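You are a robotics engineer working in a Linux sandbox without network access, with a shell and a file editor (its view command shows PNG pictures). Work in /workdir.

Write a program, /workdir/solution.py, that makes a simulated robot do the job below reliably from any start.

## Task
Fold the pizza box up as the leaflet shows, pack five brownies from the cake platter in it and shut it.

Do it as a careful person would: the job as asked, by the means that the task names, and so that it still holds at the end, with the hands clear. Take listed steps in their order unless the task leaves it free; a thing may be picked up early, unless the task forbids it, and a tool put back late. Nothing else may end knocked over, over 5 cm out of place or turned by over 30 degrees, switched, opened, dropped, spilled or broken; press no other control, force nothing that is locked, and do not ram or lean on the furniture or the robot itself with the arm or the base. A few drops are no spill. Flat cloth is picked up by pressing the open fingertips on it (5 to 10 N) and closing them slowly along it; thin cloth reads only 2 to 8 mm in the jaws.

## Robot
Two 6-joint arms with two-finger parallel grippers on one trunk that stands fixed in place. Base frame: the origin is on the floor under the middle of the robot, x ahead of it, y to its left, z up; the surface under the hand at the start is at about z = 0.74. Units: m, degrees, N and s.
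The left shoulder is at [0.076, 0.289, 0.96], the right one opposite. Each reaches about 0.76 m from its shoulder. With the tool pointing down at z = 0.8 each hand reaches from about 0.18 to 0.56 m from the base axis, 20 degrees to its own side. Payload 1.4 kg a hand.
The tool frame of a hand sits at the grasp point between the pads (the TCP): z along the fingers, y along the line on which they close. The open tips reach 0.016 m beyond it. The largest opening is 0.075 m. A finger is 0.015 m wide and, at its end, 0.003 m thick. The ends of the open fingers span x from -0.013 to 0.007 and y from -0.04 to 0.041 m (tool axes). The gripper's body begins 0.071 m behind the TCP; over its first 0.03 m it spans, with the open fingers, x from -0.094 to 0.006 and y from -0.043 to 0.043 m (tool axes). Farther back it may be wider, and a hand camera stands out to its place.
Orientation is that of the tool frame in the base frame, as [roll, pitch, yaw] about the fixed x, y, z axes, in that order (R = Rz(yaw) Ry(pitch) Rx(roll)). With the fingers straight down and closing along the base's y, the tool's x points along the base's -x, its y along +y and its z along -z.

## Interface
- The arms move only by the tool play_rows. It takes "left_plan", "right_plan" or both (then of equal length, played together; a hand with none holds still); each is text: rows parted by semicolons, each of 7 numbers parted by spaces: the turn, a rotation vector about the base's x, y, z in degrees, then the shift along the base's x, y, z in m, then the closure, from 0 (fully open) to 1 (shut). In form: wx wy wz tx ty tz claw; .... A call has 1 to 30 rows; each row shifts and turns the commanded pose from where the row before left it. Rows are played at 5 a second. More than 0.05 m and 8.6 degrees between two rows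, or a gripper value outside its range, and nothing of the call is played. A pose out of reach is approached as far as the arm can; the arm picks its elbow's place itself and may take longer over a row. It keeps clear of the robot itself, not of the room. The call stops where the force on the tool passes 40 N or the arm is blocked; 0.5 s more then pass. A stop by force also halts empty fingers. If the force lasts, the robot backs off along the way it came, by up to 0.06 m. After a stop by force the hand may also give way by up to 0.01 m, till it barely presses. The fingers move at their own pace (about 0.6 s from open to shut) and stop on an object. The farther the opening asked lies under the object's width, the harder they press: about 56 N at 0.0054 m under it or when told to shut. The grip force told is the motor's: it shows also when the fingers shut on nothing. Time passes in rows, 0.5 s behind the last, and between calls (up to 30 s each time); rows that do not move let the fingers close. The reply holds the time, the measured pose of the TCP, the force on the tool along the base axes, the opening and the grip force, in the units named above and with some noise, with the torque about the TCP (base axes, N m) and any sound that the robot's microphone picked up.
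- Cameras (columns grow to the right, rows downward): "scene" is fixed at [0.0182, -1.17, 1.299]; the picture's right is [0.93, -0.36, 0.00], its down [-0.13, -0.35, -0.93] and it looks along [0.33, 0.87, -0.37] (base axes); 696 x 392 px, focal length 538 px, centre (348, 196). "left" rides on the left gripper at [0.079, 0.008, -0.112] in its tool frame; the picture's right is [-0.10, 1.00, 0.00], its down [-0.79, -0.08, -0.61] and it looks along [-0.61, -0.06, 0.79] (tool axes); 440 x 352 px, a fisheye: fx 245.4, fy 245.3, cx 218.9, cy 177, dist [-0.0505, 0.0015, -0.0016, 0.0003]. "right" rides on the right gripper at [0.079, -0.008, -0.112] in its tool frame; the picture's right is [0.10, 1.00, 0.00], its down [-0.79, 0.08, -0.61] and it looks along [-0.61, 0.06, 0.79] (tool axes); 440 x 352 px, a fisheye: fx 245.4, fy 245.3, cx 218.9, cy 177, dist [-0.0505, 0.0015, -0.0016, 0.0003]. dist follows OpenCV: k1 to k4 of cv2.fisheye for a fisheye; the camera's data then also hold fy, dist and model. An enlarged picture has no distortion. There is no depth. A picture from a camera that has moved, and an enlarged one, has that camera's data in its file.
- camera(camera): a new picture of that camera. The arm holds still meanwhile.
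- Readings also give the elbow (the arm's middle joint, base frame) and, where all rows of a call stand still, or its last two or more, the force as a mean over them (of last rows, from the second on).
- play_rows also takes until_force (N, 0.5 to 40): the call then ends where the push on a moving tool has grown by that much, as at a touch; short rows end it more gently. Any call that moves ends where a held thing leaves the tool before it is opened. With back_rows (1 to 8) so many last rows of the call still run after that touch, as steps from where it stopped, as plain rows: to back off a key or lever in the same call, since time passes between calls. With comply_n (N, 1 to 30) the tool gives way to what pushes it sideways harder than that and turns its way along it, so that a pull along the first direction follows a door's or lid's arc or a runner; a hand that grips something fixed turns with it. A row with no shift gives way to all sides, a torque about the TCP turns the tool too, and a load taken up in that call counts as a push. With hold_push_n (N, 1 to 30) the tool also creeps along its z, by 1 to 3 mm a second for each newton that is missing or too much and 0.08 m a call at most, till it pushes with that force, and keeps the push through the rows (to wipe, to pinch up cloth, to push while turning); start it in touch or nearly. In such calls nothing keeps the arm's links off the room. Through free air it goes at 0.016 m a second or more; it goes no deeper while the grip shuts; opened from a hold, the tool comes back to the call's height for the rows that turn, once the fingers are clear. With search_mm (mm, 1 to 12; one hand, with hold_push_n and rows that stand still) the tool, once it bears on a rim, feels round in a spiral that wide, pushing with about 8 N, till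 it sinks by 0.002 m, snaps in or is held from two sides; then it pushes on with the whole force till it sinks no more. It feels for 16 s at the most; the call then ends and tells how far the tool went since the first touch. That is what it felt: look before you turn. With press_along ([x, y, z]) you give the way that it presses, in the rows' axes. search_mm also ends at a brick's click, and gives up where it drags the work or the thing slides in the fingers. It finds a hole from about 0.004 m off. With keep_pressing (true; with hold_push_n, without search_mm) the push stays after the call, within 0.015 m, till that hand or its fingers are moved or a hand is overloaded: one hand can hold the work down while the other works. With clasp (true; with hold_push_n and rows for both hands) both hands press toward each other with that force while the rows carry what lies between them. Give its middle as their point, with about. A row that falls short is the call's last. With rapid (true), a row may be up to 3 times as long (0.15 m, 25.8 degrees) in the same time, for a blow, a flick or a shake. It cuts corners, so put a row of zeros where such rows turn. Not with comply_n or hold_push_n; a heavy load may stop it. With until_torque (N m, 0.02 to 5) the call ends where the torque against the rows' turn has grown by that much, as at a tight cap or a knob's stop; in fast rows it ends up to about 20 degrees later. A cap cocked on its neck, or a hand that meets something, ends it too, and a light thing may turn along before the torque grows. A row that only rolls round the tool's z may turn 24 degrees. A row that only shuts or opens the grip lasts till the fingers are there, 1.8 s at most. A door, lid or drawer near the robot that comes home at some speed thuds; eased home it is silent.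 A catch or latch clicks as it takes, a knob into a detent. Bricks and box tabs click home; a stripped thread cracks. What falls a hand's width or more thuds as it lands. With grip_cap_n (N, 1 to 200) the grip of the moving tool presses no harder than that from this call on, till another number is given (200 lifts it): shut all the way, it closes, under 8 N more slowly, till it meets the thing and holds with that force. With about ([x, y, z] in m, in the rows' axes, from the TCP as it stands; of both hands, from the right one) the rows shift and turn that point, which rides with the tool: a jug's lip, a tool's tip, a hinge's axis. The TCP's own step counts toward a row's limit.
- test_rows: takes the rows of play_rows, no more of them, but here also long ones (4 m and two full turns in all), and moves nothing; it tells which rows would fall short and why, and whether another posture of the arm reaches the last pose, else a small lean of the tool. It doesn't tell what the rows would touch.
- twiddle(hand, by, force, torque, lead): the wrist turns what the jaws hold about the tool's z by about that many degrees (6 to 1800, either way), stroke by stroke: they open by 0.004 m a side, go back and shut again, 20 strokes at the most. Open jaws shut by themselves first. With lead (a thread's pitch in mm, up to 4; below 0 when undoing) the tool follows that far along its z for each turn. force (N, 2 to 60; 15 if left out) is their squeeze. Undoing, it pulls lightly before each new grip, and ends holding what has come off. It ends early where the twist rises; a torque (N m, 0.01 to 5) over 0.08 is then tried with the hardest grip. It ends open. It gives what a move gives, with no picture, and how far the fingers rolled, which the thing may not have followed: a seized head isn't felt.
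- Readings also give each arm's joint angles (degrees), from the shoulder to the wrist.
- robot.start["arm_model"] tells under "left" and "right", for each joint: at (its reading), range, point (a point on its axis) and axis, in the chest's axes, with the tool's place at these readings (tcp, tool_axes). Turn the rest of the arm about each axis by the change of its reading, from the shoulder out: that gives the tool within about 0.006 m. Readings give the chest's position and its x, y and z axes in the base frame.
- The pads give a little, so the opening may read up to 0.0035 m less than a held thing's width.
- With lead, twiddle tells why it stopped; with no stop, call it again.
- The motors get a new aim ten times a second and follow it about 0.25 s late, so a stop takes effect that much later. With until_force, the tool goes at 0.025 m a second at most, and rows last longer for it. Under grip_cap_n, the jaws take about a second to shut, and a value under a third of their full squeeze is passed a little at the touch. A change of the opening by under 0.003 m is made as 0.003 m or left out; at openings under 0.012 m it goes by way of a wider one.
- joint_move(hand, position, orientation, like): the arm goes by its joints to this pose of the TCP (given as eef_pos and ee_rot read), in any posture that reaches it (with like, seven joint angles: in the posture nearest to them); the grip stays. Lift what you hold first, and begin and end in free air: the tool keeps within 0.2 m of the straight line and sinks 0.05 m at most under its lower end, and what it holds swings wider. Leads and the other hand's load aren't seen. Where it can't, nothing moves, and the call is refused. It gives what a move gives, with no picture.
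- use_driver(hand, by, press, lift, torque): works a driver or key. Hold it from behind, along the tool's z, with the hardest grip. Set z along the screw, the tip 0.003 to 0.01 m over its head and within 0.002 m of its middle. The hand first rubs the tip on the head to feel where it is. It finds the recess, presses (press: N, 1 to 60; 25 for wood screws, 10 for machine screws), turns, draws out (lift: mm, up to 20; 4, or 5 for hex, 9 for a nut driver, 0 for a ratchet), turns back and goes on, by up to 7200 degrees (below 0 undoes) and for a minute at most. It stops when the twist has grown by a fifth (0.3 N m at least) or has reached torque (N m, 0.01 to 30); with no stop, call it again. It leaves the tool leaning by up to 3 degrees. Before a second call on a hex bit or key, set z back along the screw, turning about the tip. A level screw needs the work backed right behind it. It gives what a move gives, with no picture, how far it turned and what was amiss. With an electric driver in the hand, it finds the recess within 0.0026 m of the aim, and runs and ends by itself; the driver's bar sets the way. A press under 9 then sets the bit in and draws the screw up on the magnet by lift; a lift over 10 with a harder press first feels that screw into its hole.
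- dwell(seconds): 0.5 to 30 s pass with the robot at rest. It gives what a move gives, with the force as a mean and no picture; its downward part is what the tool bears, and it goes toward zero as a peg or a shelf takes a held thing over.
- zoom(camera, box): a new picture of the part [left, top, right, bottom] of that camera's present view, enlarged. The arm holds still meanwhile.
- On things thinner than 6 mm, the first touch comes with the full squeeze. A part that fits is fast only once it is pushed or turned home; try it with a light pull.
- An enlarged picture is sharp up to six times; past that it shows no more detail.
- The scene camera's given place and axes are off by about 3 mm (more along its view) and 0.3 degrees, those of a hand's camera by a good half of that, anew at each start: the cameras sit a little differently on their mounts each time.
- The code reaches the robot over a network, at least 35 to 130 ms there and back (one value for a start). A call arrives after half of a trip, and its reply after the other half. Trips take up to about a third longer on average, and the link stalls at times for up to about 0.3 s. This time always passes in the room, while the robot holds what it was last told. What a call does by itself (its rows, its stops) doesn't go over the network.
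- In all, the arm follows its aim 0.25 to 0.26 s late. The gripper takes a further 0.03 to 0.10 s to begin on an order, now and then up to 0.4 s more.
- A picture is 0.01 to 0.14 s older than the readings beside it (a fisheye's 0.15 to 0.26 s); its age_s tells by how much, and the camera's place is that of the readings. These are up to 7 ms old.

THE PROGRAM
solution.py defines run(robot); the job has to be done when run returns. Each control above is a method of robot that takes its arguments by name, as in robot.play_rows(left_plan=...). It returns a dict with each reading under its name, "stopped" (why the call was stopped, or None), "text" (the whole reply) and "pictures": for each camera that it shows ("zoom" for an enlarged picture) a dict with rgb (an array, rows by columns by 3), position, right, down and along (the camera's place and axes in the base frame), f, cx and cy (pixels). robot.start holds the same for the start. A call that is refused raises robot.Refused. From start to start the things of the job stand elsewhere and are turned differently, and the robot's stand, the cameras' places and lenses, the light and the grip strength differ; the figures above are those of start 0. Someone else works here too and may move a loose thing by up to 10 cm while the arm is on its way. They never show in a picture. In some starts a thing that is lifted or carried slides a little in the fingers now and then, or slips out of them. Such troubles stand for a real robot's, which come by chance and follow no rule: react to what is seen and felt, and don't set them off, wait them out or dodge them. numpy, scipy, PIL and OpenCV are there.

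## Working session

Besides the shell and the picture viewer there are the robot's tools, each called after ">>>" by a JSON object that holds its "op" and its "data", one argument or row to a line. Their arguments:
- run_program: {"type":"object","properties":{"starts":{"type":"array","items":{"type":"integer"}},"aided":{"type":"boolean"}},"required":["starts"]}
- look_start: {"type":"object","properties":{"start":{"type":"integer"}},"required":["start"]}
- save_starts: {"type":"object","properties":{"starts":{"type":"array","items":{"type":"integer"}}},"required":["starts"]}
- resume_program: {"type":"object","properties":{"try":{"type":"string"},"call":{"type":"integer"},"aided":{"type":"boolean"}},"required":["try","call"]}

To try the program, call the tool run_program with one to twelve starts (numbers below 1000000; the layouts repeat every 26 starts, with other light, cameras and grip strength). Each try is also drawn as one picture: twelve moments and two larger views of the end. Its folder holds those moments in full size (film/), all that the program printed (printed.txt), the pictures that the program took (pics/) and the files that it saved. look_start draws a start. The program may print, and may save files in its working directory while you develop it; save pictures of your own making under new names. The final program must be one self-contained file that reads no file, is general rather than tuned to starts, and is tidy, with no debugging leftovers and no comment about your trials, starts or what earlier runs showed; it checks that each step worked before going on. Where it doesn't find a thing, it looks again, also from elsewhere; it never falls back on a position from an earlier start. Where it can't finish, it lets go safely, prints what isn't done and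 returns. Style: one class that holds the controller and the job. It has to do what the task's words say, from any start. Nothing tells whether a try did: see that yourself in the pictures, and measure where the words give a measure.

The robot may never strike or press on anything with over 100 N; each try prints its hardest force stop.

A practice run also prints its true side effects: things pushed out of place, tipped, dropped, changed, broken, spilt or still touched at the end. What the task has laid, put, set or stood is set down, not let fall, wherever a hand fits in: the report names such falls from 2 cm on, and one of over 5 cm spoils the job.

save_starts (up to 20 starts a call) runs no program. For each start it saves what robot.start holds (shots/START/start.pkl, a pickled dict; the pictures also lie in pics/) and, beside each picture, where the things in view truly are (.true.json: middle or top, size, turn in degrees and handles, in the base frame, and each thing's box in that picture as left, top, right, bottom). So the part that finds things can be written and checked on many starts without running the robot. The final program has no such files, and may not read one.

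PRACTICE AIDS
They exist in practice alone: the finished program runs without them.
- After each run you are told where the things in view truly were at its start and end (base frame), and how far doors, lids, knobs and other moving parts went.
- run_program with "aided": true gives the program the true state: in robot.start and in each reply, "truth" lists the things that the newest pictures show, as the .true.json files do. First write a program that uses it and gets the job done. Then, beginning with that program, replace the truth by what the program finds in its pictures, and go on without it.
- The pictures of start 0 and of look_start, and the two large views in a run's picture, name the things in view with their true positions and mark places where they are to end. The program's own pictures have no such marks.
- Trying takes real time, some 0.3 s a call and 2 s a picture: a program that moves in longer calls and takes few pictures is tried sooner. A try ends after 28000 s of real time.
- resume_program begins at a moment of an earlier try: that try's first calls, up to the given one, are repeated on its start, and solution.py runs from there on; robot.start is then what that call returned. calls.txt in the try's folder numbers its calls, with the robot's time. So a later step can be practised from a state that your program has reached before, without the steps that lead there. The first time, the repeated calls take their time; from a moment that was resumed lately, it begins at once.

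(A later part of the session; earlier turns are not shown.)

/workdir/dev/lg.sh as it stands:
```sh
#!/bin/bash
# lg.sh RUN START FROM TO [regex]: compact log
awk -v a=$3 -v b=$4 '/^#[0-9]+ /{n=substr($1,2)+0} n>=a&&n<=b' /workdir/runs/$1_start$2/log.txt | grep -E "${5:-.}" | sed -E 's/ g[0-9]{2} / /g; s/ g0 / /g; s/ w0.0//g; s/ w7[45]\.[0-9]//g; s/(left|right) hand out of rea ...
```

```bash
cd /tmp; cat sh.py; python3 sh.py 3 1.2 097/84/266 097/84/268 097/84/271 097/84/273 097/84/378 097/84/380; cd /workdir; sed -n 205,274p src/b_see.py
```

```text
from pc import *
# usage: sh.py cols scale run/start/call ...
cols=int(sys.argv[1]); sc=float(sys.argv[2]); ims=[]
for a in sys.argv[3:]:
    run,st,n=a.split('/')[:3]; crop=[int(v) for v in a.split('/')[3].split(',')] if a.count('/')>2 else (0,0,440,352)
    for m,h,j,p in shots(run,st):
        if m==int(n):
            im=p['rgb'][crop[1]:crop[3],crop[0]:crop[2],::-1].copy(); im=cv2.resize(im,(int(440*sc),int(352*sc)),interpolation=cv2.INTER_CUBIC)
            cv2.putText(im,'%s#%s%s'%(st,n,h[0]),(4,18),0,.6,(0,255,255),2); ims.append(im)
ims+=[ims[0]*0]*(-len(ims)%cols)
cv2.imwrite('/tmp/a.png',np.vstack([np.hstack(ims[i:i+cols]) for i in range(0,len(ims),cols)]))
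        template = 2 * shadow - cv2.dilate(shadow, np.ones((9, 9)))
        guesses = []
        for yaw in range(-60, 61, 4):
            turned = cv2.warpAffine(template, cv2.getRotationMatrix2D((half, half), yaw, 1), template.shape)
            _, score, _, (column, row) = cv2.minMaxLoc(cv2.matchTemplate(evidence, turned, cv2.TM_CCORR))
            guesses.append((score, *(corner + (vec(row, column) + half) * pitch), np.radians(yaw)))
        return max(guesses)[1:]

    def scan(self, hand, picture, state, hinge):
        """Try all the angles that a hinge may have: the one whose silhouette and edges agree best with the picture,
        and how sure that is."""
        _, warmth, light = colour_planes(picture['rgb'])
        contrast = cv2.morphologyEx(np.log(light + 20), cv2.MORPH_GRADIENT, np.ones((4, 4)))
        edginess = (np.minimum(contrast / 0.25, 1) - 0.45) * (cv2.erode(warmth, np.ones((7, 7))) > 0.1)
        place, axes = self.eye_in_box(hand, picture, state)
        number, steps = HINGES.index(hinge), np.linspace(-3, 3, 61)
        angles = np.clip(self.angle(hinge) + self.doubt(hinge) * steps, -40 * ('ear' in hinge), 178)
        shapes = [fold_blank(np.where(np.arange(len(HINGES)) == number, angle, state[FOLDS])) for angle in np.radians(angles)]
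        moved = MOVED_BY[RIM_PANEL, number]
        owner = RIM_PANEL[moved]
        edges, insets = ([apply(turns[owner], points[moved]) + shifts[owner] - place for turns, shifts in shapes]
                         for points in (RIM_POINT, RIM_POINT - 0.002 * RIM_OUT))
        rays = np.concatenate(insets)[::3]
        pixels = project(picture, rays @ axes)
        evidence = np.where(sample(warmth, pixels) > 0.13, 1, np.where(sample(light, pixels) > DARK, -1, 0))
        scores = vec(*(evidence @ np.isfinite(cast(shape, place, rays)) / 2
                       + 2 * sample(edginess, project(picture, edge @ axes)) @ (cast(shape, place, edge) > 0.96)
                       for shape, edge in zip(shapes, edges))) - steps ** 2
        best = angles[scores.argmax()]
        return best, np.sqrt(np.average((angles - best) ** 2, weights=np.exp((scores - scores.max()) / 2)) + 9)

    def without_gripper(self, hand, picture):
        """The picture with the hand's own fingers and body blacked out."""
        rgb, (place, axes) = picture['rgb'].copy(), self.mount(hand, picture, self.state)
        for side in (-1, 1):
            corners = (FINGER + self.width(hand) / 2 * Y) * [1, side, 1]
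            edges = np.linspace(corners[:, None], corners, 9).reshape(-1, 3)
            cv2.fillConvexPoly(rgb, cv2.convexHull(project(picture, (edges - place) @ axes).astype(np.int32)), 0)
        rgb[250:, 90:375] = 0
        return {**picture, 'rgb': rgb}

    def observe(self, hand, picture):
        """Update the estimate from a picture. Tells whether the box was found in it."""
        picture = self.without_gripper(hand, picture)
        self.reset(WOBBLE, 0, WOBBLE_SPREAD)
        kept = self.state, self.spread
        for anew in (True,) if hand not in self.sighted else (False, True):
            self.state, self.spread, state = (part.copy() for part in (*kept, kept[0]))
            if anew:
                state[BOX] = self.search(hand, picture)
                if hand in self.sighted or not self.sighted or np.linalg.norm((state - self.state)[BOX] * [1, 1, 0.3]) > 0.06:
                    self.reset(BOX, state[BOX], vec(0.03, 0.03, 0.1))
            state = self.fit(hand, picture, state, (28, 20, 12, 7) if anew else (14, 8, 5))[0]
            for hinge in HINGES:
                if self.doubt(hinge) > 5:
                    self.expect(hinge, *self.scan(hand, picture, state, hinge))
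                    state[FOLDS][HINGES.index(hinge)] = np.radians(self.angle(hinge))
            state, spread, share, matches = self.fit(hand, picture, state, (7, 4, 3, 3))
            if share > (0.6 if anew else 0.5) and matches > (50 if anew else 25):
                self.state, self.spread = state, spread
                self.sighted.add(hand)
                return True
        self.state, self.spread = kept
        return False

    def find_brownies(self, hand, picture, height, near, reach):
        """The brownies that lie so high over the table, within reach (x, y) of a place: x, y, yaw and certainty."""
        pitch, corner = 0.002, near - reach - BROWNIE[0]
        view = self.from_above(hand, picture, height + BROWNIE[2], corner, tuple((2 * (near - corner) / pitch).astype(int)), pitch)
        return find_squares(find_cake(view), round(BROWNIE[0] / pitch)) * [pitch, pitch, 1, 1] + [*corner, 0, 0]
```

View /tmp/a.png

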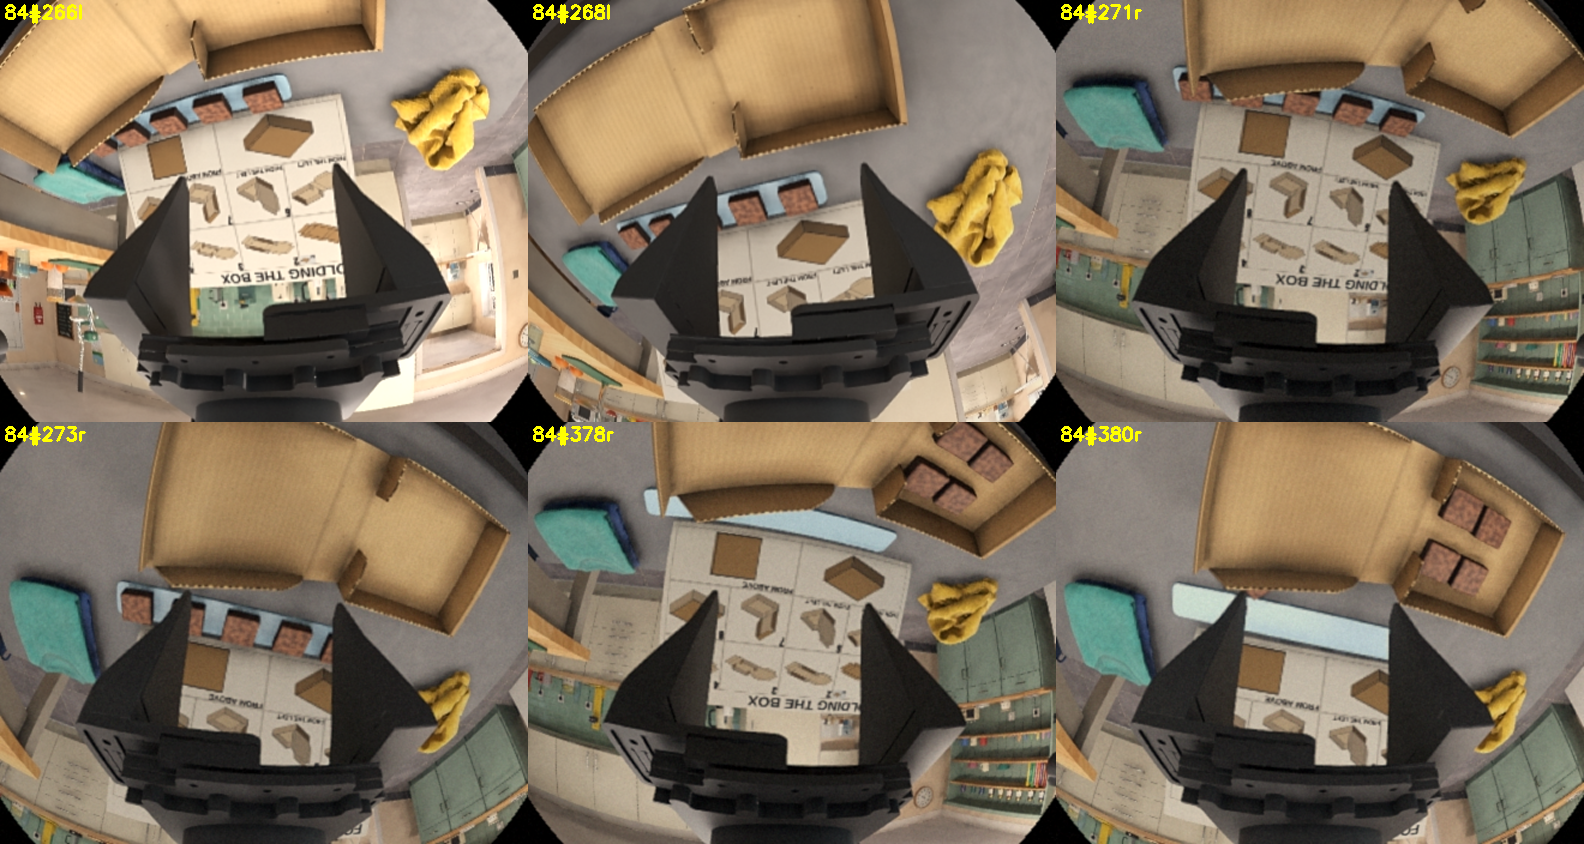

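```bash
cd /workdir; cat src/c_move.py
```

```text
    def snap(self, hand):
        """A picture from a hand's camera, without its colour cast: the gripper's body, at the bottom, is grey."""
        picture = self.robot.camera(camera=hand)['pictures'][hand]
        grey = picture['rgb'][300:, 170:280].mean((0, 1))
        gain = self.gain.setdefault(hand, grey.mean() / grey)
        return {**picture, 'rgb': np.clip(picture['rgb'] * gain, 0, 255).astype(np.uint8)}

    def balance(self, hand, picture):
        """Set the colours of a hand's camera so that the flat blank has the usual colour of card."""
        view = self.from_above(hand, picture, CARD, self.state[BOX][:2] - (0.09, 0.25), (36, 70), 0.005)
        _, warmth, light = colour_planes(view)
        card = view[(warmth > 0.17) & (light > 2 * DARK)]
        if len(card) > 300:
            self.gain[hand] *= CARD_COLOUR / np.median(card, 0)

    def overhead(self, hand, x, y, height, yaw, pitch):
        """Take a hand to a view of the table; y and yaw are given as for the left hand."""
        self.glide(hand, Way(vec(x, y * SIDE[hand], TABLE + height), attitude(yaw * SIDE[hand], pitch), OPEN, np.zeros(6)))

    def look(self, hand):
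        """Find the box from where the hand is, or else from farther off."""
        for view in (None, (0.28, 0.1, 0.22, 0, -6), (0.3, 0.25, 0.23, -40, -3), (0.3, 0, 0.2, -20, 0), (0.4, 0.2, 0.2, -70, 0)):
            if view:
                self.let_go()
                self.overhead(hand, *view)
            picture = self.snap(hand)
            if self.observe(hand, picture):
                return picture
        raise GiveUp('the box is not to be seen')

    # ------------------------------------------------------------ what the arms can reach

    def way(self, point, tool, width, tip=TIP, force=NONE, at=None):
        """A waypoint, given in the box frame: the tool's point tip is there, and pushes with force (or at does)."""
        origin, axes = self.box_frame()
        tool = axes @ tool
        arm, force = np.broadcast_arrays(tool @ (tip if at is None else at), force @ axes.T)
        return Way(origin + point @ axes.T - tool @ tip, tool, width, np.concatenate([force, cross(arm, force)], -1))

    def carried(self, way, place):
        """The waypoint as it would be if the box stood at this place (x, y, yaw)."""
        swing = spin((place[..., 2:] - self.state[BOX][2]) * Z)
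        return Way(place * [1, 1, 0] + TABLE * Z + apply(swing, way.tcp - self.box_frame()[0]), swing @ way.tool, way.width,
                   np.concatenate([apply(swing, way.wrench[..., :3]), apply(swing, way.wrench[..., 3:])], -1))

    def motor_angles(self, hand, way):
        """The joints' readings at a waypoint, how far the command must lie beyond them, and the reach to spare."""
        errors = self.state[ARM[hand]]
        q, spare = inverse(self.root[hand] + errors[12:15], way.tcp, way.tool)
        jacobian, weight = forward(self.root[hand], q)[2:4]
        give = apply(undo(jacobian), way.wrench) / STIFFNESS
        strain = np.linalg.norm(apply(jacobian[..., :3, :], give), axis=-1)
        give = give * (MOST_STRAIN / np.maximum(strain, MOST_STRAIN))[..., None]
        return q - errors[:6] - errors[6:12] * weight + FLEX * give, give, np.minimum(spare - 0.004, 0.4 * (0.125 - strain))

    def margin(self, hand, way):
        """How far a waypoint is within the arm's limits, in degrees of its joints or in mm."""
        q, give, spare = self.motor_angles(hand, way)
        tcp, tool, *_, forearm = forward(self.root[hand], q + give)
        hull = tcp[..., None, :] + HULL @ undo(tool)
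        ledge = (outside(hull, *LEDGE) - LEDGE_GAP - 0.012 * (np.abs(hull[..., 1]) > 0.22)).min(-1)
        ledge = np.minimum(ledge, outside(hull - self.root[hand], *COLUMN).min(-1) - LEDGE_GAP)
        for points, gap in ((hull, 0.046), (forearm, 0.09)):
            ledge = np.minimum(ledge, np.linalg.norm(points[..., :2] - POLE, axis=-1).min(-1) - gap)
        joints = [np.minimum(a - JOINT_RANGE[:, 0], JOINT_RANGE[:, 1] - a).min(-1) for a in (q, q + give)]
        elbow = np.minimum(q, q + give)[..., 2] - ELBOW_BEND - np.radians(8)
        return np.minimum(1000 * np.minimum(spare, ledge - self.shy[hand]), np.degrees(np.min([elbow, *joints], 0)))

    def leeway(self, way, points):
        """The gap in mm between a hand at a waypoint and points that are given in the box frame."""
        origin, axes = self.box_frame()
        local = (origin + np.r_[points, [-Z]] @ axes.T - way.tcp[..., None, :]) @ way.tool
        body = np.minimum(outside(local, vec(-0.044, 0, -0.13), vec(0.05, 0.06, 0.07)),
                          outside(local, vec(0.05, 0, -0.125), vec(0.05, 0.02, 0.025)))
        local[..., 1] = np.abs(np.abs(local[..., 1]) - np.asarray(way.width)[..., None] / 2)
        normals, distances = finger_faces(0)
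        return 1000 * np.minimum((local @ normals.T - distances).max(-1), body).min(-1)

    # ------------------------------------------------------------ moving the arms

    def rebase(self, hand, width, stopped=False):
        """Take the arm's present pose as the start of its next move. After a stop the robot does so, too."""
        q = inverse(self.root[hand], *self.read_pose(hand))[0]
        lag = 0 * q if stopped else inverse(self.root[hand], *self.command[hand])[0] - q
        self.lag[hand] = np.clip(lag, -2.5 * FRICTION_LAG, 2.5 * FRICTION_LAG)
        self.joints[hand], self.command[hand] = q, forward(self.root[hand], q + self.lag[hand])[:2]
        self.aim[hand] = Way(*self.true_pose(hand), width, np.zeros(6))

    def row_count(self, hand, way, step, by_joints):
        ends = sum(self.motor_angles(hand, stack([self.aim[hand], way]))[:2])
        tcp, tool = forward(self.root[hand], ends)[:2]
        swing = np.abs(ends[1] - ends[0]).max() / 0.23 if by_joints else np.linalg.norm(rotvec_of(tool[1] @ tool[0].T)) / 0.115
        return int(max(np.linalg.norm(tcp[1] - tcp[0]) / step, abs(way.width - self.aim[hand].width) / step, swing)) + 1

    def row(self, hand, way, share, by_joints):
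        """The row that goes on to this share of the leg to a waypoint. It allows for the joints' give and friction."""
        partway = between(self.aim[hand], way, share)
        if by_joints:
            first, last = sum(self.motor_angles(hand, stack([self.aim[hand], way]))[:2])
            q, give = first + (last - first) * (1 - np.cos(np.pi * share) + 2 * share) / 4, 0
        else:
            q, give, _ = self.motor_angles(hand, partway)
        lag, change = self.lag[hand], q - self.joints[hand]
        most = np.maximum(FRICTION_LAG, np.abs(lag) - 0.2 * np.abs(change))
        self.lag[hand] = np.clip(lag + 6 * change, -np.where(lag < 0, most, FRICTION_LAG), np.where(lag > 0, most, FRICTION_LAG))
        (from_tcp, from_tool), (tcp, tool) = self.command[hand], forward(self.root[hand], q + give + self.lag[hand])[:2]
        self.joints[hand], self.command[hand] = q, (tcp, tool)
        return np.r_[np.degrees(rotvec_of(tool @ from_tool.T)), tcp - from_tcp, np.clip(1 - partway.width / OPEN, 0, 1)]

    def move(self, plans, step=0.035, still=0, by_joints=False, **options):
        """Play each hand's waypoints, in step with the other's. Tells whether they were played to their end."""
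        rows, legs = [], []
        last = max(map(len, plans.values())) - 1
        for leg in range(last + 1):
            ends = {hand: ways[min(leg, len(ways) - 1)] for hand, ways in plans.items()}
            count = max(self.row_count(hand, end, step, by_joints) for hand, end in ends.items())
            easing = [count - 0.25] * bool(still and leg == last)
            for share in np.r_[1:count, easing, count] / count:
                row = np.array([self.row(hand, end, share, by_joints) for hand, end in ends.items()])
                size = max(np.linalg.norm(row[:, :3], axis=1).max() / 8.5, np.linalg.norm(row[:, 3:6], axis=1).max() / 0.049)
                parts = int(size / (3 if by_joints else 1)) + 1
                rows += [row / ([parts] * 6 + [1])] * parts
                legs += [leg] * parts
            self.aim.update(ends)
        rows = np.array(rows + [rows[-1] * ([0] * 6 + [1])] * still)
        if still:                                          # the fingers answer sooner than the arm
            rows[1:, :, 6] = rows[:-1, :, 6].copy()
        for first in range(0, len(rows), 30):
            texts = {hand + '_plan': ';'.join(' '.join('%.5f' % value for value in row) for row in rows[first:first + 30, number])
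                     for number, hand in enumerate(plans)}
            self.reading = self.robot.play_rows(**texts, **options, **({'rapid': True} if by_joints else {}))
            self.clicks += self.reading['text'].count('click')
            stopped, short = self.reading['stopped'], re.search(r'out of reach[^(]*\(row (\d+)', self.reading['text'])
            if stopped:
                self.recover(plans)
                slipped = re.search(r'row (\d+).*held thing left', stopped)
                leg = legs[min(first + int(slipped.group(1)), len(legs)) - 1] if slipped else None
                return bool(slipped) and self.move({hand: ways[min(leg, len(ways) - 1):] for hand, ways in plans.items()},
                                                   step, still, by_joints, **options)
            if short:
                for number, hand in enumerate(plans):
                    self.take_back(hand, rows[first + int(short.group(1)) - 1:, number])
                return False
        return True

    def take_back(self, hand, rows):
        """Strike from the record of a hand's command the rows that were not played: all but a part of the first."""
        told = re.search(hand + r' hand out of reach(.*?)short by ([\d.]+) m and ([\d.]+) deg', self.reading['text'])
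        lacking = np.hypot(float(told.group(2)), 0.002 * float(told.group(3))) if told else 0
        rows[0] *= lacking / max(np.linalg.norm(rows[0, :6] * np.repeat([0.002, 1], 3)), lacking, 1e-6)
        self.shy[hand] = min(self.shy[hand] + 0.001 * bool(told and 'meet the robot' in told.group(1)), 0.006)
        (tcp, tool), held = self.command[hand], self.aim[hand]
        for row in rows[::-1]:
            tcp, tool = tcp - row[3:6], spin(-np.radians(row[:3])) @ tool
        self.rebase(hand, held.width)
        self.command[hand], self.aim[hand] = (tcp, tool), self.aim[hand]._replace(wrench=held.wrench)

    def recover(self, moved):
        """After a stop, go on from where the arms are, and press on the box again."""
        for hand in HANDS:
            held = self.aim[hand]
            self.rebase(hand, held.width, stopped=True)
            if hand in self.bracing and hand not in moved:
                self.move({hand: [held._replace(tcp=self.aim[hand].tcp)]})

    def miss(self, hand, way):
        return np.linalg.norm(self.aim[hand].tcp - way.tcp)

    def settle(self, plans, tolerance=0.002, **options):
        """Move through free air, and correct the last pose till it is met. Tells whether it nearly is."""
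        for _ in range(3):
            if self.move(plans, still=1, **options):
                for hand, ways in plans.items():
                    self.rebase(hand, ways[-1].width)
            miss = max(self.miss(hand, ways[-1]) for hand, ways in plans.items())
            if miss < tolerance:
                break
            plans, options = {hand: ways[-1:] for hand, ways in plans.items()}, {}
        return miss < max(tolerance, 0.005)

    def glide(self, hand, way, tolerance=0.02):
        """Travel to a waypoint in free air, over the top of the box. The other hand is parked first, if it is idle."""
        if OTHER[hand] not in self.bracing and not (self.holding and hand == 'right'):
            self.park(OTHER[hand])
        return self.settle({hand: self.over_the_box(hand, way)}, tolerance, step=0.06, by_joints=True)

    def over_the_box(self, hand, way):
        height = TABLE + max(0.045 + self.rim()[:, 2].max(), 0.075)
        return [lifted(end, max(height - end.tcp[2], 0)) for end in (self.aim[hand], way) if end.tcp[2] < height - 0.01] + [way]

    def park(self, hand):
        spot = Way(vec(0.3, 0.45 * SIDE[hand], TABLE + 0.24), attitude(), OPEN, np.zeros(6))
        if np.linalg.norm(self.aim[hand].tcp - spot.tcp) > 0.03:
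            self.settle({hand: self.over_the_box(hand, spot)}, 0.03, step=0.06, by_joints=True)
```

```bash
cd /workdir; W=110 dev/lg.sh 097 77 279 495 | grep -v -E "look_in|park" | awk '{printf "%s ; ", $0} NR%3==0{print ""}' | sed -E 's/ \|/ /g' | head -80
```

```text
#279 press_wal l -1,100,86 F0,0,-1  ; MARK stage6 #279 nS=91 nBE=97 nFE=90 FW=89 WT=87 nW=92 IW=92 fS=91 L=4 FL=78 fW=93 fBE=100 fFE=90 ; #280 overhead BW=24 l 108,-22,218 F-1,1,0  ; 
#282 overhead l -29,-24,231 F-0,1,-1  ; #285 overhead r 112,-217,225 F-1,-1,-0  ; #287 overhead r -31,-218,224 F-1,-1,-0  ; 
#289 pick r 284,-413,139 w69.0 F0,0,1  ; #290 pick r 277,-413,118 w69.0 F-1,-1,-1  ; #292 pick r 293,-409,48 w69.0 F-3,0,0  ; 
#293 pick r 299,-412,50 w69.0 F-2,-0,0  ; #295 pick r 300,-412,51 w69.0 F2,0,0  ; #296 pick r 299,-412,13 w69.0 F0,0,2  ; 
#297 set_jaws r 298,-413,9 w43.7 g2 F-2,0,1  ; #298 pick r 296,-413,36 w39.2 g6 F1,-0,-2  ; #299 carry r 158,-236,41 w39.4 g6 F-2,-2,-0  ; 
#300 carry r 159,-234,79 w39.4 g6 F0,-0,-1  ; #301 carry r 161,-236,92 w39.4 g7 F0,1,-0  ; #302 carry B363,116,-1.0 r 39,-45,92 w39.4 g6 F-2,-1,0  ; 
#303 place r 40,-46,19 w39.5 g5 F-0,0,3  ; #304 place r 42,-47,17 w40.0 g6 F-0,2,4  ; #305 set_jaws r 43,-54,11 w62.1 F-1,0,1  ; 
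#306 place r 42,-58,86 w62.1 F-0,-1,-2  ; #309 pick r 185,-379,191 w71.0 F0,-1,1 OOR 4 0.024 ; #310 pick r 174,-404,113 w71.0 F-3,-0,-1  ; 
#312 pick r 264,-330,192 w71.0 F2,0,-0 t hand out of reach, approached as far as the arm can: row 5 (row 5: t ; #313 pick r 286,-303,112 w71.0 F-3,-2,-1  ; #315 pick r 302,-299,110 w71.0 F-3,-1,1  ; 
#317 pick r 318,-308,55 w71.0 F0,1,-0  ; #318 pick r 314,-308,46 w71.0 F1,0,-0  ; #320 pick r 315,-318,38 w71.0 F-1,0,1  ; 
#321 pick r 321,-316,44 w71.0 F-2,1,-0  ; #322 pick r 321,-318,46 w71.0 F1,0,-0  ; #323 pick r 327,-317,17 w71.0 F-2,0,3  ; 
#324 set_jaws r 324,-317,9 w43.5 g2 F-1,-0,2  ; #325 pick r 315,-319,24 w43.5 g2 F-0,-0,-2  ; #326 pick r 318,-318,34 w43.5 g2 F0,1,-0  ; 
#327 carry r 159,-85,86 w43.5 g2 F-1,-2,-0  ; #328 carry r 159,-82,89 w43.5 g2 F-0,-0,-0  ; #329 carry r -40,-44,89 w43.5 g2 F-1,-1,0  ; 
#330 place r -39,-42,13 w43.5 g2 F-0,0,1  ; #331 place nBE=91 r -37,-50,10 w43.5 g3 F1,2,5  ; #332 set_jaws B362,116,-1.0 r -31,-49,11 w61.4 F1,1,2  ; 
#333 place r -36,-58,84 w61.4 F-0,0,-0  ; #338 pick r 289,-330,134 w71.5 F1,1,-0  ; #339 pick r 288,-329,127 w71.5 F1,1,-0  ; 
#341 pick r 281,-246,122 w71.5 F1,1,-0  ; #343 pick r 302,-246,54 w71.5 F-1,-1,1  ; #345 pick r 309,-247,50 w71.5 F-2,-1,0  ; 
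#346 pick r 310,-248,51 w71.5 F0,0,0  ; #347 pick r 309,-246,12 w71.5 F0,1,-0  ; #348 set_jaws r 309,-247,8 w41.1 g4 F-1,-0,1  ; 
#349 pick r 304,-248,30 w41.1 g4 F0,1,-0  ; #350 pick r 308,-247,41 w41.1 g4 F2,1,-2  ; #351 carry r 158,-27,67 w41.1 g4 F-3,-3,0  ; 
#352 carry r 159,-24,90 w41.1 g4 F1,0,-0  ; #353 carry r 40,12,95 w41.1 g4 F-1,-2,-0  ; #354 place r 41,15,22 w41.1 g5 F0,-1,2  ; 
#355 place r 42,-4,12 w41.1 g4 F1,1,3  ; #356 set_jaws r 41,-5,11 w62.1 F-0,-0,0  ; #357 place r 41,-8,90 w62.1 F-0,-1,-1  ; 
#362 pick r 279,-260,127 w71.0 F1,-0,1  ; #364 pick r 268,-182,130 w71.0 F1,1,1  ; #366 pick r 293,-183,53 w71.0 F-3,-2,-1  ; 
#368 pick r 298,-181,49 w71.0 F-3,-1,0  ; #369 pick r 303,-178,12 w71.0 F1,-0,-0  ; #370 set_jaws r 304,-178,13 w41.4 g4 F-1,0,1  ; 
#371 pick r 297,-181,31 w41.4 g4 F0,-0,-1  ; #372 pick r 299,-179,40 w41.4 g4 F0,-1,-0  ; #373 carry r 159,9,63 w41.4 g4 F-2,-3,-1  ; 
#374 carry r 158,11,83 w41.4 g5 F0,-0,-1  ; #375 carry r -39,12,90 w41.4 g4 F0,1,-1  ; #376 place r -37,16,21 w41.4 g4 F1,0,1  ; 
#377 place r -36,-2,13 w41.4 g5 F0,0,2  ; #378 set_jaws r -37,-4,11 w62.4 F0,1,2  ; #379 place r -38,-8,87 w62.4 F-1,0,-0  ; 
#382 pick r 280,-177,129 w70.4 F0,1,1  ; #385 pick l 259,-118,135 w69.0 F-1,0,0  ; #386 pick l 258,-111,121 w69.0 F-1,1,1  ; 
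#388 pick l 299,-98,57 w69.0 F-2,1,0  ; #389 pick l 301,-95,52 w69.0 F-3,1,1  ; #391 pick l 311,-98,56 w69.0 F-2,1,-0  ; 
#392 pick l 308,-98,50 w69.0 F-2,1,0  ; #393 pick l 312,-100,20 w69.0 F-0,-1,0  ; #394 set_jaws l 314,-99,20 w41.9 g3 F0,-0,2  ; 
#395 pick l 307,-96,34 w41.9 g3 F1,-0,-1  ; #396 carry l 158,53,52 w41.9 g3 F-1,1,-1  ; #397 carry l 160,53,96 w41.9 g3 F0,1,-0  ; 
#398 carry l 41,51,94 w41.9 g4 F2,0,-0  ; #399 place l 44,53,18 w41.9 g3 F0,-0,2  ; #400 place l 44,41,15 w41.9 g4 F-1,1,2  ; 
#401 set_jaws l 43,41,13 w62.1 F-0,0,1  ; #402 place l 43,39,89 w62.1 F0,-0,-0  ; #405 pick l -84,74,118 w70.1 F-0,-0,0  ; 
#407 pick l -42,1,117 w70.1 F0,1,1  ; #409 pick l -34,10,118 w70.1 F-0,-0,0  ; #411 pick l -36,1,47 w70.1 F1,-0,2  ; 
#413 pick l -38,4,45 w70.1 F1,-1,-0  ; #414 pick l -35,3,8 w70.1 F0,-1,2  ; #415 set_jaws l -37,4,7 w41.9 g3 F0,-0,2  ; 
#416 pick l -38,6,37 w41.9 g4 F0,0,-1  ; #417 carry l -37,6,173 w41.9 g3 F-1,1,-2  ; #418 carry l 39,12,89 w41.9 g4 F-3,0,-1  ; 
#419 place l 44,8,21 w41.9 g4 F0,1,3  ; #420 place l 44,1,20 w42.1 g4 F0,2,5  ; #421 set_jaws l 47,-2,20 w62.1 F-1,1,8  ; 
#422 place l 43,-9,85 w62.1 F1,-1,-0  ; #425 pick l -87,70,115 w72.0 F0,-1,0  ; #427 pick l 49,83,115 w72.0 F0,0,0  ; 
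#429 pick l 62,47,116 w72.0 F-0,-0,1  ; #431 pick l 49,48,46 w72.0 F0,-1,1  ; #433 pick l 48,50,41 w72.0 F-0,-1,2  ; 
#434 pick l 50,47,31 w71.8 F-2,2,16  ; #435 set_jaws l 59,29,31 w13.6 g5 F-2,0,16  ; #436 set_jaws l 64,40,29 w70.4 F-2,2,15  ; 
#437 pick l 48,52,74 w70.4 F0,0,-1  ; #440 pick l -79,88,115 w71.4 F0,-1,0  ; #442 pick l 50,54,116 w71.4 F-0,-1,1  ; 
#444 pick l 43,50,47 w71.4 F0,0,0  ; #446 pick l 47,54,46 w71.4 F-1,-0,0  ; #447 pick B364,117,-2.0 l 45,53,9 w71.4 F-1,-0,2  ; 
#448 set_jaws l 47,54,6 w44.0 g3 F-0,-0,1  ; #449 pick l 47,53,37 w42.4 g3 F-0,-0,-1  ; #450 carry l 47,55,175 w42.4 g3 F0,1,-1  ; 
#451 carry l -39,10,89 w42.4 g3 F2,-1,-0  ; #452 place l -40,11,13 w42.4 g3 F0,0,1  ; #453 place l -40,-5,10 w42.4 g3 F1,1,3  ; 
#454 set_jaws l -42,-5,5 w62.4 F0,1,1  ; #455 place l -39,-7,85 w62.4 F-0,0,-0  ; #458 pick l -85,61,115 w70.2 F-0,-1,0  ; 
#460 pick l -39,-8,116 w70.2 F1,1,1  ; #462 pick l -36,-9,46 w70.2 F-0,0,0  ; #464 pick l -40,-9,45 w70.2 F-0,1,1  ; 
#465 pick l -36,-12,20 w70.1 F-0,1,9  ; #466 set_jaws l -35,-19,18 w43.0 g2 F-1,1,8  ; #467 pick l -41,-10,36 w43.0 g3 F-0,1,-1  ; 
#468 carry l -40,-9,177 w43.0 g3 F0,-0,-1  ; #469 carry l 40,55,89 w43.0 g2 F0,0,-0  ; #470 place l 42,53,16 w43.0 g3 F0,-0,3  ; 
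#471 place l 42,46,12 w43.0 g2 F0,2,3  ; #472 set_jaws l 38,46,4 w62.1 F0,0,0  ; #473 place l 39,43,83 w62.1 F-0,-0,-1  ; 
#477 pick r -86,59,116 w70.4 F1,2,0  ; #480 pick l 51,55,116 w70.1 F0,0,0  ; #482 pick l 37,52,45 w70.1 F0,-0,0  ; 
#484 pick l 40,56,44 w70.1 F-2,-1,0  ; #485 pick l 41,54,6 w70.1 F-1,-0,0  ; #486 set_jaws l 42,56,5 w42.1 g4 F0,0,2  ; 
#487 pick l 40,56,34 w42.1 g4 F-0,0,-1  ; #488 carry l 39,58,176 w42.1 g3 F-0,1,-1  ; #489 carry l -40,12,89 w42.1 g4 F0,-0,-1  ; 
#490 place l -41,11,10 w42.1 g4 F1,-0,0  ; #491 place l -42,-7,6 w42.1 g3 F-0,1,2  ; #492 set_jaws l -44,-7,5 w62.1 F-2,-0,1  ; 
#493 place l -41,-7,85 w62.1 F1,0,-1  ; MARK stage7 #495 nS=91 nBE=90 nFE=90 BW=24 FW=90 WT=87 nW=92 IW=92 fS=90 L=3 FL=78 fW=93 fBE=100 fFE=90 ; 
```

```bash
cd /tmp; python3 sh.py 3 1.1 097/77/404 097/77/424 097/77/439 097/77/457 097/77/475 097/77/495; cd /workdir; grep -n "def find_cake" -B14 -A42 src/a_head.py; cat /tmp/bal.py | head -50
```

```text
323-
324-def find_fingertip(planes, pixel):
325-    """Apex of the dark finger that ends near pixel, or None unless it stands out against card all round."""
326-    left, top = np.round(pixel).astype(int) - 14
327-    _, warmth, light = (cv2.resize(plane[top:top + 28, left:left + 28], None, fx=4, fy=4) for plane in planes)
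328-    ground, finger = np.median(light[:16]), np.percentile(light[-16:], 10)
329-    dark = light < (ground + finger) / 2
330-    if ground < finger + 60 or dark[:16].any() or np.mean(warmth[~dark] > 0.14) < 0.93:
331-        return None
332-    labels = cv2.connectedComponents(dark.astype(np.uint8))[1]
333-    rows, columns = np.nonzero(labels == np.bincount(labels[dark]).argmax())
334-    return vec(left + (columns[rows < rows.min() + 4].mean() + 0.5) / 4 - 0.5, top + rows.min() / 4 - 0.5)
335-
336-
337:def find_cake(rgb):
338-    """Where a picture shows a brownie's top, which is redder than card and lighter than the brownie's sides."""
339-    red, green, blue = np.moveaxis(cv2.GaussianBlur(rgb.astype(np.float32), (0, 0), 1), -1, 0)
340-    brown = (red - blue > 0.14 * (red + blue)) & (green - blue < 0.44 * (red - blue))
341-    lightest = cv2.dilate(cv2.blur(red * brown, (5, 5)), np.ones((25, 25)))
342-    return (brown & (red > np.clip(0.62 * lightest, 38, 70))).astype(np.float32)
343-
344-
345-def find_squares(mask, side):
346-    """Squares of this side in a mask: row, column, turn in degrees, and how well each stands out (1 at the best)."""
347-    half = side
348-    inside = np.abs(np.indices((2 * half + 1,) * 2) - half).max(0) / (side / 2)
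349-    template = (np.clip((1 - inside) * side / 2 + 0.5, 0, 1) * 2 - (inside < 1.3)).astype(np.float32) / side ** 2
350-    yaws = np.arange(-42, 46, 3)
351-    scores = np.array([cv2.filter2D(mask, -1, cv2.warpAffine(template, cv2.getRotationMatrix2D((half, half), float(yaw), 1),
352-                                                             template.shape)) for yaw in yaws])
353-    best, found = scores.max(0), []
354-    while best.max() > 0.45:
355-        row, column = np.unravel_index(best.argmax(), best.shape)
356-        peak = np.maximum(best - best.max() + 0.04, 0) * (np.abs(np.indices(best.shape).T - (row, column)).max(-1).T < side / 3)
357-        found.append((*center_of_mass(peak), yaws[scores[:, row, column].argmax()], best.max()))
358-        cv2.circle(best, (int(column), int(row)), int(0.85 * side), 0, -1)
359-    return np.reshape(found, (-1, 4))
360-
361-
362-BLACK, DARK = 22, 60
363-CARD_COLOUR = vec(220, 181, 127)
364-BROWNIE = vec(0.048, 0.048, 0.02)
365-PLATTER = 0.007                     # how high the brownies lie on it
366-WORK_DEPTH = 0.35                   # of the free strip of table in front of the platter
367-
368-# The estimator's state. Per arm: joint offsets, sag per N m, shift of its root, shift and turn of its camera.
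369-ARM = {'left': slice(0, 21), 'right': slice(21, 42)}
370-ARM_SPREAD = np.r_[np.radians([2, 2, 2, 4, 3, 3]), 0, 0.002, 0.002, 0.008, 0.008, 0.004, [0.006] * 3, [0.002] * 3, [0.004] * 3]
371-BOX = slice(42, 45)                 # x, y and yaw of the box frame
372-FOLDS = slice(45, 59)               # the hinges' angles
373-WOBBLE = slice(59, 65)              # what the arm's model misses in a single picture
374-TILT = 65                           # how far the box is tipped on its front edge
375-WOBBLE_SPREAD = np.r_[[0.001] * 3, [0.004] * 3]
from pc import *
np.set_printoptions(precision=2,suppress=True,linewidth=200)
def firsts(run,st,upto=30):
    d='/workdir/runs/%s_start%s/'%(run,st)
    T=pickle.load(open(d+'trace.pkl','rb')); S=[pickle.loads(v) for v in pickle.load(open(d+'snaps.pkl','rb')).values()]
    C=[(n,k['camera'],r) for n,name,k,r in T if name=='camera']
    F=sorted(f for f in glob.glob(d+'pics/*.png') if 'scene' not in f); F=F[len(F)-len(C):]
    end=int(re.search(r'MARK stage1 #(\d+)',open(d+'log.txt').read()).group(1))
    fin=min((s for s in S if s['n']>end),key=lambda s:s['n'])
    for (n,h,r),f in zip(C,F):
        if n>end: break
        s=max((s for s in S if s['n']<n),key=lambda s:s['n'],default=None)
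        if s is None: continue
        j=Dev.__new__(Dev); j.__dict__.update(s); j.aim={a:Way(*w) for a,w in s['aim'].items()}; j.out=sys.stdout
        p={k:np.array(v) if isinstance(v,list) else v for k,v in json.load(open(f[:-4]+'.json')).items()}
        p['rgb']=cv2.imread(f)[...,::-1].copy()
        yield n,h,j,p,fin
w=lambda c:(c[0]-c[2])/(c[0]+c[2]+8)
g=lambda c:(c[1]-(c[0]+c[2])/2)/(c[1]+4)
if __name__=='__main__':
 for run in sys.argv[1:]:
  for d in sorted(glob.glob('/workdir/runs/%s_*'%run)):
    st=int(d.split('start')[1]); seen=set(); o=''
    for n,h,j,p,fin in firsts(run,st):
        if h in seen or n<3: continue
        seen.add(h); j.state=fin['state']; q=j.without_gripper(h,p)
        org,ax=j.box_frame(); place,axes=j.eye(h,p,j.state)
        def col(P):
            px=project(p,(org+P@ax.T-place)@axes); c=np.stack([sample(q['rgb'][...,k].astype(float),px) for k in range(3)],-1); c=c[c.min(1)>5]; return np.median(c,0)
        card=col(np.array([[x,y,.003] for x in np.arange(-.08,.08,.01) for y in np.arange(-.3,.15,.01)]))
        table=col(np.array([[x,y,0] for x in np.arange(-.08,.12,.01) for y in (*np.arange(.235,.29,.005),*np.arange(-.46,-.41,.005))]))
        G=fin['gain'][h]
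        o+=' | %s card %s tab %s > w %.2f g %.2f L%d cw %.2f'%(h[0],card.astype(int),table.astype(int),w(table*G),g(table*G),(table*G).max(),w(card*G))
    print(st,o,flush=True)
```

View /tmp/a.png

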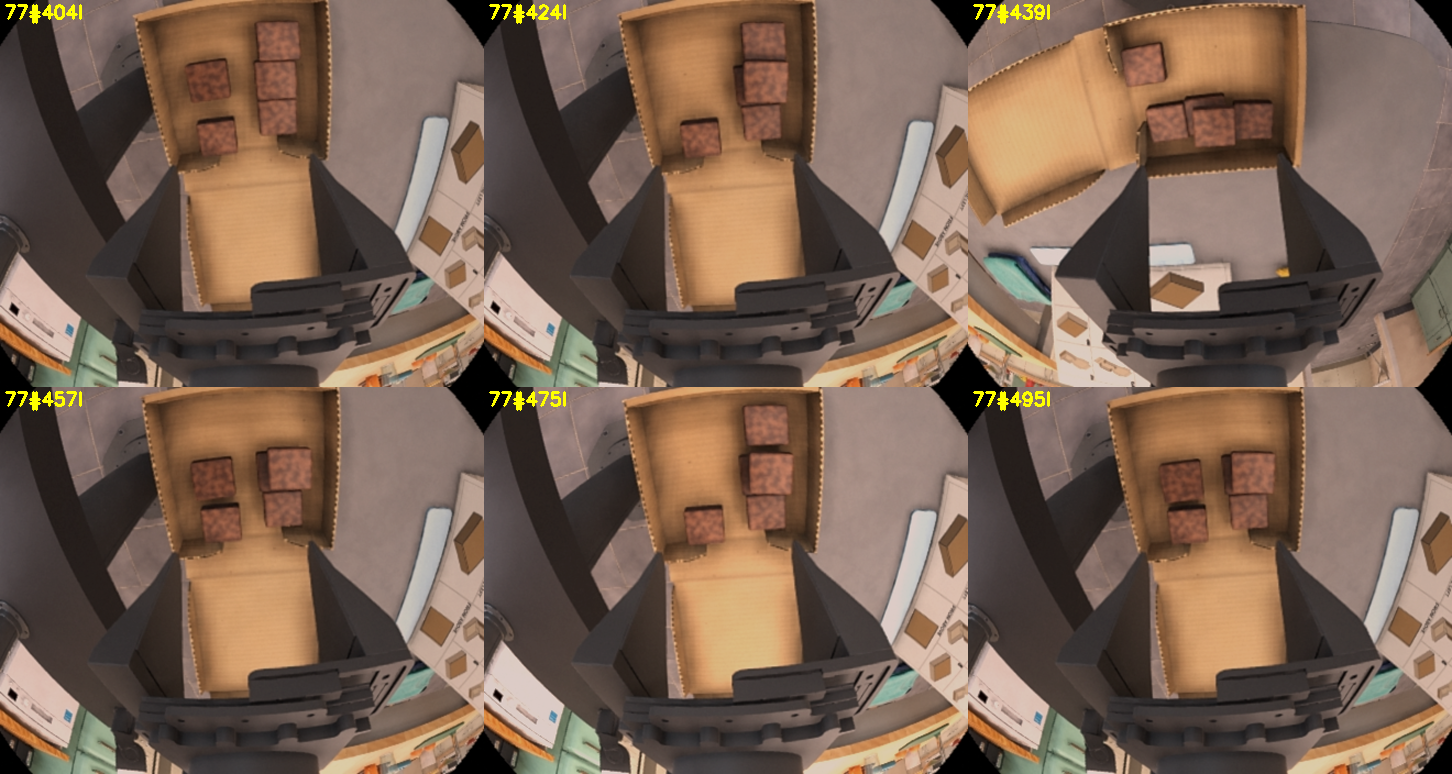

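```bash
cd /tmp; time python3 bal.py 096 097 | sed -E 's/ +/ /g; s/card //g; s/tab //g'; cd /workdir; sed -n 1,75p src/d_job.py
```

```text
64 | l [209 172 120] [132 127 123] > w 0.03 g -0.00 L138 cw 0.26 | r [203 165 114] [143 121 111] > w 0.11 g -0.05 L151 cw 0.26
65 | l [208 175 129] [133 127 123] > w 0.07 g 0.01 L138 cw 0.26 | r [207 179 140] [131 132 141] > w 0.04 g 0.00 L135 cw 0.26
66 | l [215 166 115] [130 117 112] > w 0.04 g -0.01 L131 cw 0.27 | r [183 150 106] [120 116 115] > w 0.03 g -0.01 L142 cw 0.27
67 | l [234 189 129] [146 135 126] > w 0.06 g -0.01 L137 cw 0.27 | r [222 183 128] [154 145 138] > w 0.06 g -0.01 L146 cw 0.27
68 | l [231 193 140] [155 148 148] > w 0.05 g -0.02 L144 cw 0.27 | r [234 197 141] [154 148 145] > w 0.05 g -0.01 L145 cw 0.26
69 | l [173 135 95] [102 95 94] > w 0.02 g -0.01 L129 cw 0.27 | r [234 184 129] [145 136 134] > w 0.01 g -0.00 L136 cw 0.26
70 | l [221 182 133] [134 127 127] > w 0.04 g -0.01 L134 cw 0.26 | r [208 169 121] [128 120 118] > w 0.04 g -0.00 L134 cw 0.26
71 | l [223 181 125] [141 133 128] > w 0.04 g -0.01 L138 cw 0.26 | r [229 189 134] [158 150 140] > w 0.06 g 0.01 L151 cw 0.26
73 | l [251 211 152] [164 155 147] > w 0.08 g -0.00 L144 cw 0.26 | r [250 224 161] [166 170 163] > w 0.08 g -0.02 L148 cw 0.28
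74 | l [232 164 103] [150 124 109] > w 0.03 g -0.01 L142 cw 0.26 | r [192 153 104] [127 121 115] > w 0.02 g 0.00 L144 cw 0.26
75 | l [240 202 145] [154 148 143] > w 0.06 g -0.00 L140 cw 0.27 | r [224 187 132] [146 140 136] > w 0.05 g -0.01 L138 cw 0.27
76 | l [253 208 133] [121 113 101] > w 0.04 g -0.02 L105 cw 0.26 | r [181 149 96] [113 108 98] > w 0.04 g -0.01 L132 cw 0.27
61 | l [176 142 106] [113 109 114] > w 0.02 g 0.00 L145 cw 0.26 | r [177 145 109] [109 108 113] > w 0.02 g 0.01 L136 cw 0.26
63 | l [237 194 140] [135 124 115] > w 0.09 g 0.01 L126 cw 0.26 | r [253 206 144] [173 153 147] > w 0.08 g -0.04 L150 cw 0.27
64 | l [209 172 120] [132 127 123] > w 0.03 g -0.01 L138 cw 0.27 | r [202 165 113] [142 121 111] > w 0.11 g -0.05 L150 cw 0.26
68 | l [234 195 141] [156 148 148] > w 0.05 g -0.01 L143 cw 0.27 | r [235 198 141] [154 148 145] > w 0.05 g -0.01 L145 cw 0.26
71 | l [223 181 125] [142 134 129] > w 0.04 g -0.01 L139 cw 0.27 | r [230 189 134] [158 150 140] > w 0.06 g 0.01 L151 cw 0.26
77 | l [254 225 163] [166 154 149] > w 0.10 g -0.05 L144 cw 0.26 | r [252 213 154] [159 155 154] > w 0.05 g -0.01 L138 cw 0.27
78 | l [221 192 144] [137 139 145] > w 0.04 g -0.00 L136 cw 0.26 | r [198 163 120] [127 123 126] > w 0.03 g -0.01 L138 cw 0.27
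79 | l [219 188 145] [140 146 157] > w 0.02 g 0.01 L143 cw 0.27 | r [211 166 120] [146 135 123] > w 0.08 g 0.04 L154 cw 0.27
80 | l [236 193 131] [144 133 123] > w 0.06 g -0.02 L133 cw 0.26 | r [227 172 112] [151 130 117] > w 0.05 g -0.02 L145 cw 0.26
81 | l [198 161 111] [129 124 121] > w 0.02 g -0.02 L141 cw 0.26 | r [205 165 115] [141 136 134] > w 0.02 g -0.01 L144 cw 0.26
82 | l [253 227 164] [188 178 172] > w 0.12 g -0.05 L163 cw 0.28 | r [222 181 123] [144 136 128] > w 0.04 g -0.01 L139 cw 0.26
84 | l [213 176 128] [122 116 115] > w 0.05 g -0.01 L127 cw 0.26 | r [218 191 148] [142 142 150] > w 0.05 g -0.01 L146 cw 0.26

    # ------------------------------------------------------------ laying the box ready for a step

    def survey(self):
        """Find the blank and the platter, and calibrate both arms on the blank from several sides."""
        first = self.search('right', self.snap('right'))
        self.reset(BOX, first, vec(0.03, 0.03, 0.1))
        for hand in HANDS:
            self.park(OTHER[hand])
            middle = SIDE[hand] * (self.state[BOX][1] - 0.09)
            for x, y, *pose in ((0.28, 0.05, 0.22, 0, -6), (0.33, 0.17, 0.16, -80, 0), (0.36, 0.05, 0.1, 35, 5)):
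                self.overhead(hand, x, np.clip(middle + y, 0.03, 0.35), *pose)
                if hand not in self.sighted:
                    self.balance(hand, self.snap(hand))
                picture = self.look(hand)
                self.learn_fingertips(hand, picture)
                self.note_brownies(hand, picture)
        if len(self.row_behind()) < 3:
            self.seek_brownies()
        if not self.row_behind():
            raise GiveUp('no brownies are to be seen')
        self.platter_edge = np.median(self.row_behind()) - 0.036
        self.table_edge = self.platter_edge - WORK_DEPTH

    def row_behind(self):
        """How far off the known brownies are that lie behind the blank."""
        return [x for x, *_ in self.loose if x > self.state[BOX][0] + 0.14]

    def rim(self):
        """Points on the edges of all panels, in the box frame."""
        turns, shifts = fold_blank(self.state[FOLDS])
        return apply(turns[RIM_PANEL], RIM_POINT) + shifts[RIM_PANEL]

    def obstacles(self):
        return self.rim()[self.rim()[:, 2] > 0.008][::2]

    def room(self, places):
        """How many mm the box would have to spare at these places, toward the platter and the table's edge."""
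        rim, (x, _, yaw) = self.rim()[::2], places.T
        far = (np.outer(np.cos(yaw), rim[:, 0]) - np.outer(np.sin(yaw), rim[:, 1]) - 0.008 * (rim[:, 2] > 0.012)).max(1)
        return 1000 * np.minimum(self.platter_edge - far - x + 0.004, x + np.minimum(0.1 * np.sin(yaw), 0) - self.table_edge - 0.035)

    def over_table(self, way):
        """How many mm the fingers keep off the platter and, where they are down on the table, off its edge."""
        x, _, z = np.moveaxis(way.tcp + TIP[2] * way.tool[..., 2] - TABLE * Z, -1, 0)
        half = (np.asarray(way.width) / 2 + 0.005) * np.abs(way.tool[..., 0, 1])
        return 1000 * np.minimum(self.platter_edge - x - half + 0.5 * np.maximum(z - 0.03, 0), x - half - self.table_edge - 0.012 + (z > 0.008))

    def reach(self, hand, ways, places):
        """The least margin of a hand's waypoints, were the box at each of the places."""
        there = self.carried(stack(ways), places[:, None])
        return np.minimum(self.margin(hand, there), self.over_table(there)).min(1)

    def bench(self):
        """The place of the box (x, y, yaw) where both arms reach all of it."""
        return vec(min(0.376, self.platter_edge - 0.134), 0, 0)

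    def places(self, turning=True):
        """Where the box is and where else it might stand, with the effort of getting it there."""
        here = self.state[BOX]
        places = np.array([here, *product(self.bench()[0] + np.arange(-0.096, 0.15, 0.012), np.arange(-0.1, 0.21, 0.05),
                                          np.radians(range(-21, 22, 7)) if turning else here[2:])])
        places = places[(self.room(places) > -6) | np.all(places == here, 1)]
        effort = np.abs(places - here) @ [15, 10, 2] + np.any(places != here, 1) + np.interp(self.room(places), (-30, 0, 12), (17, 2.4, 0))
        return places, effort + np.abs(places - self.bench()) @ [70, 45, 25]

    def plan(self, choices, places=None, effort=0):
        """The best of the choices, where the box is or else at one of the places: its score, itself and the place."""
        places, best = self.state[None, BOX].copy() if places is None else places, (-np.inf,)
        for choice in sorted(choices, key=lambda choice: choice.cost):
            if 12 - choice.cost - np.min(effort) > best[0]:
                phases = choice.phases()
                margin = self.reach(choice.hand, phases[0][:1] + [way for phase in phases for way in phase[::-5]], places)
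                if choice.braced:
                    margin = np.minimum(margin, self.reach(OTHER[choice.hand], [self.brace_way(OTHER[choice.hand])], places))
real	0m3.257s
user	0m3.324s
sys	0m0.112s
```

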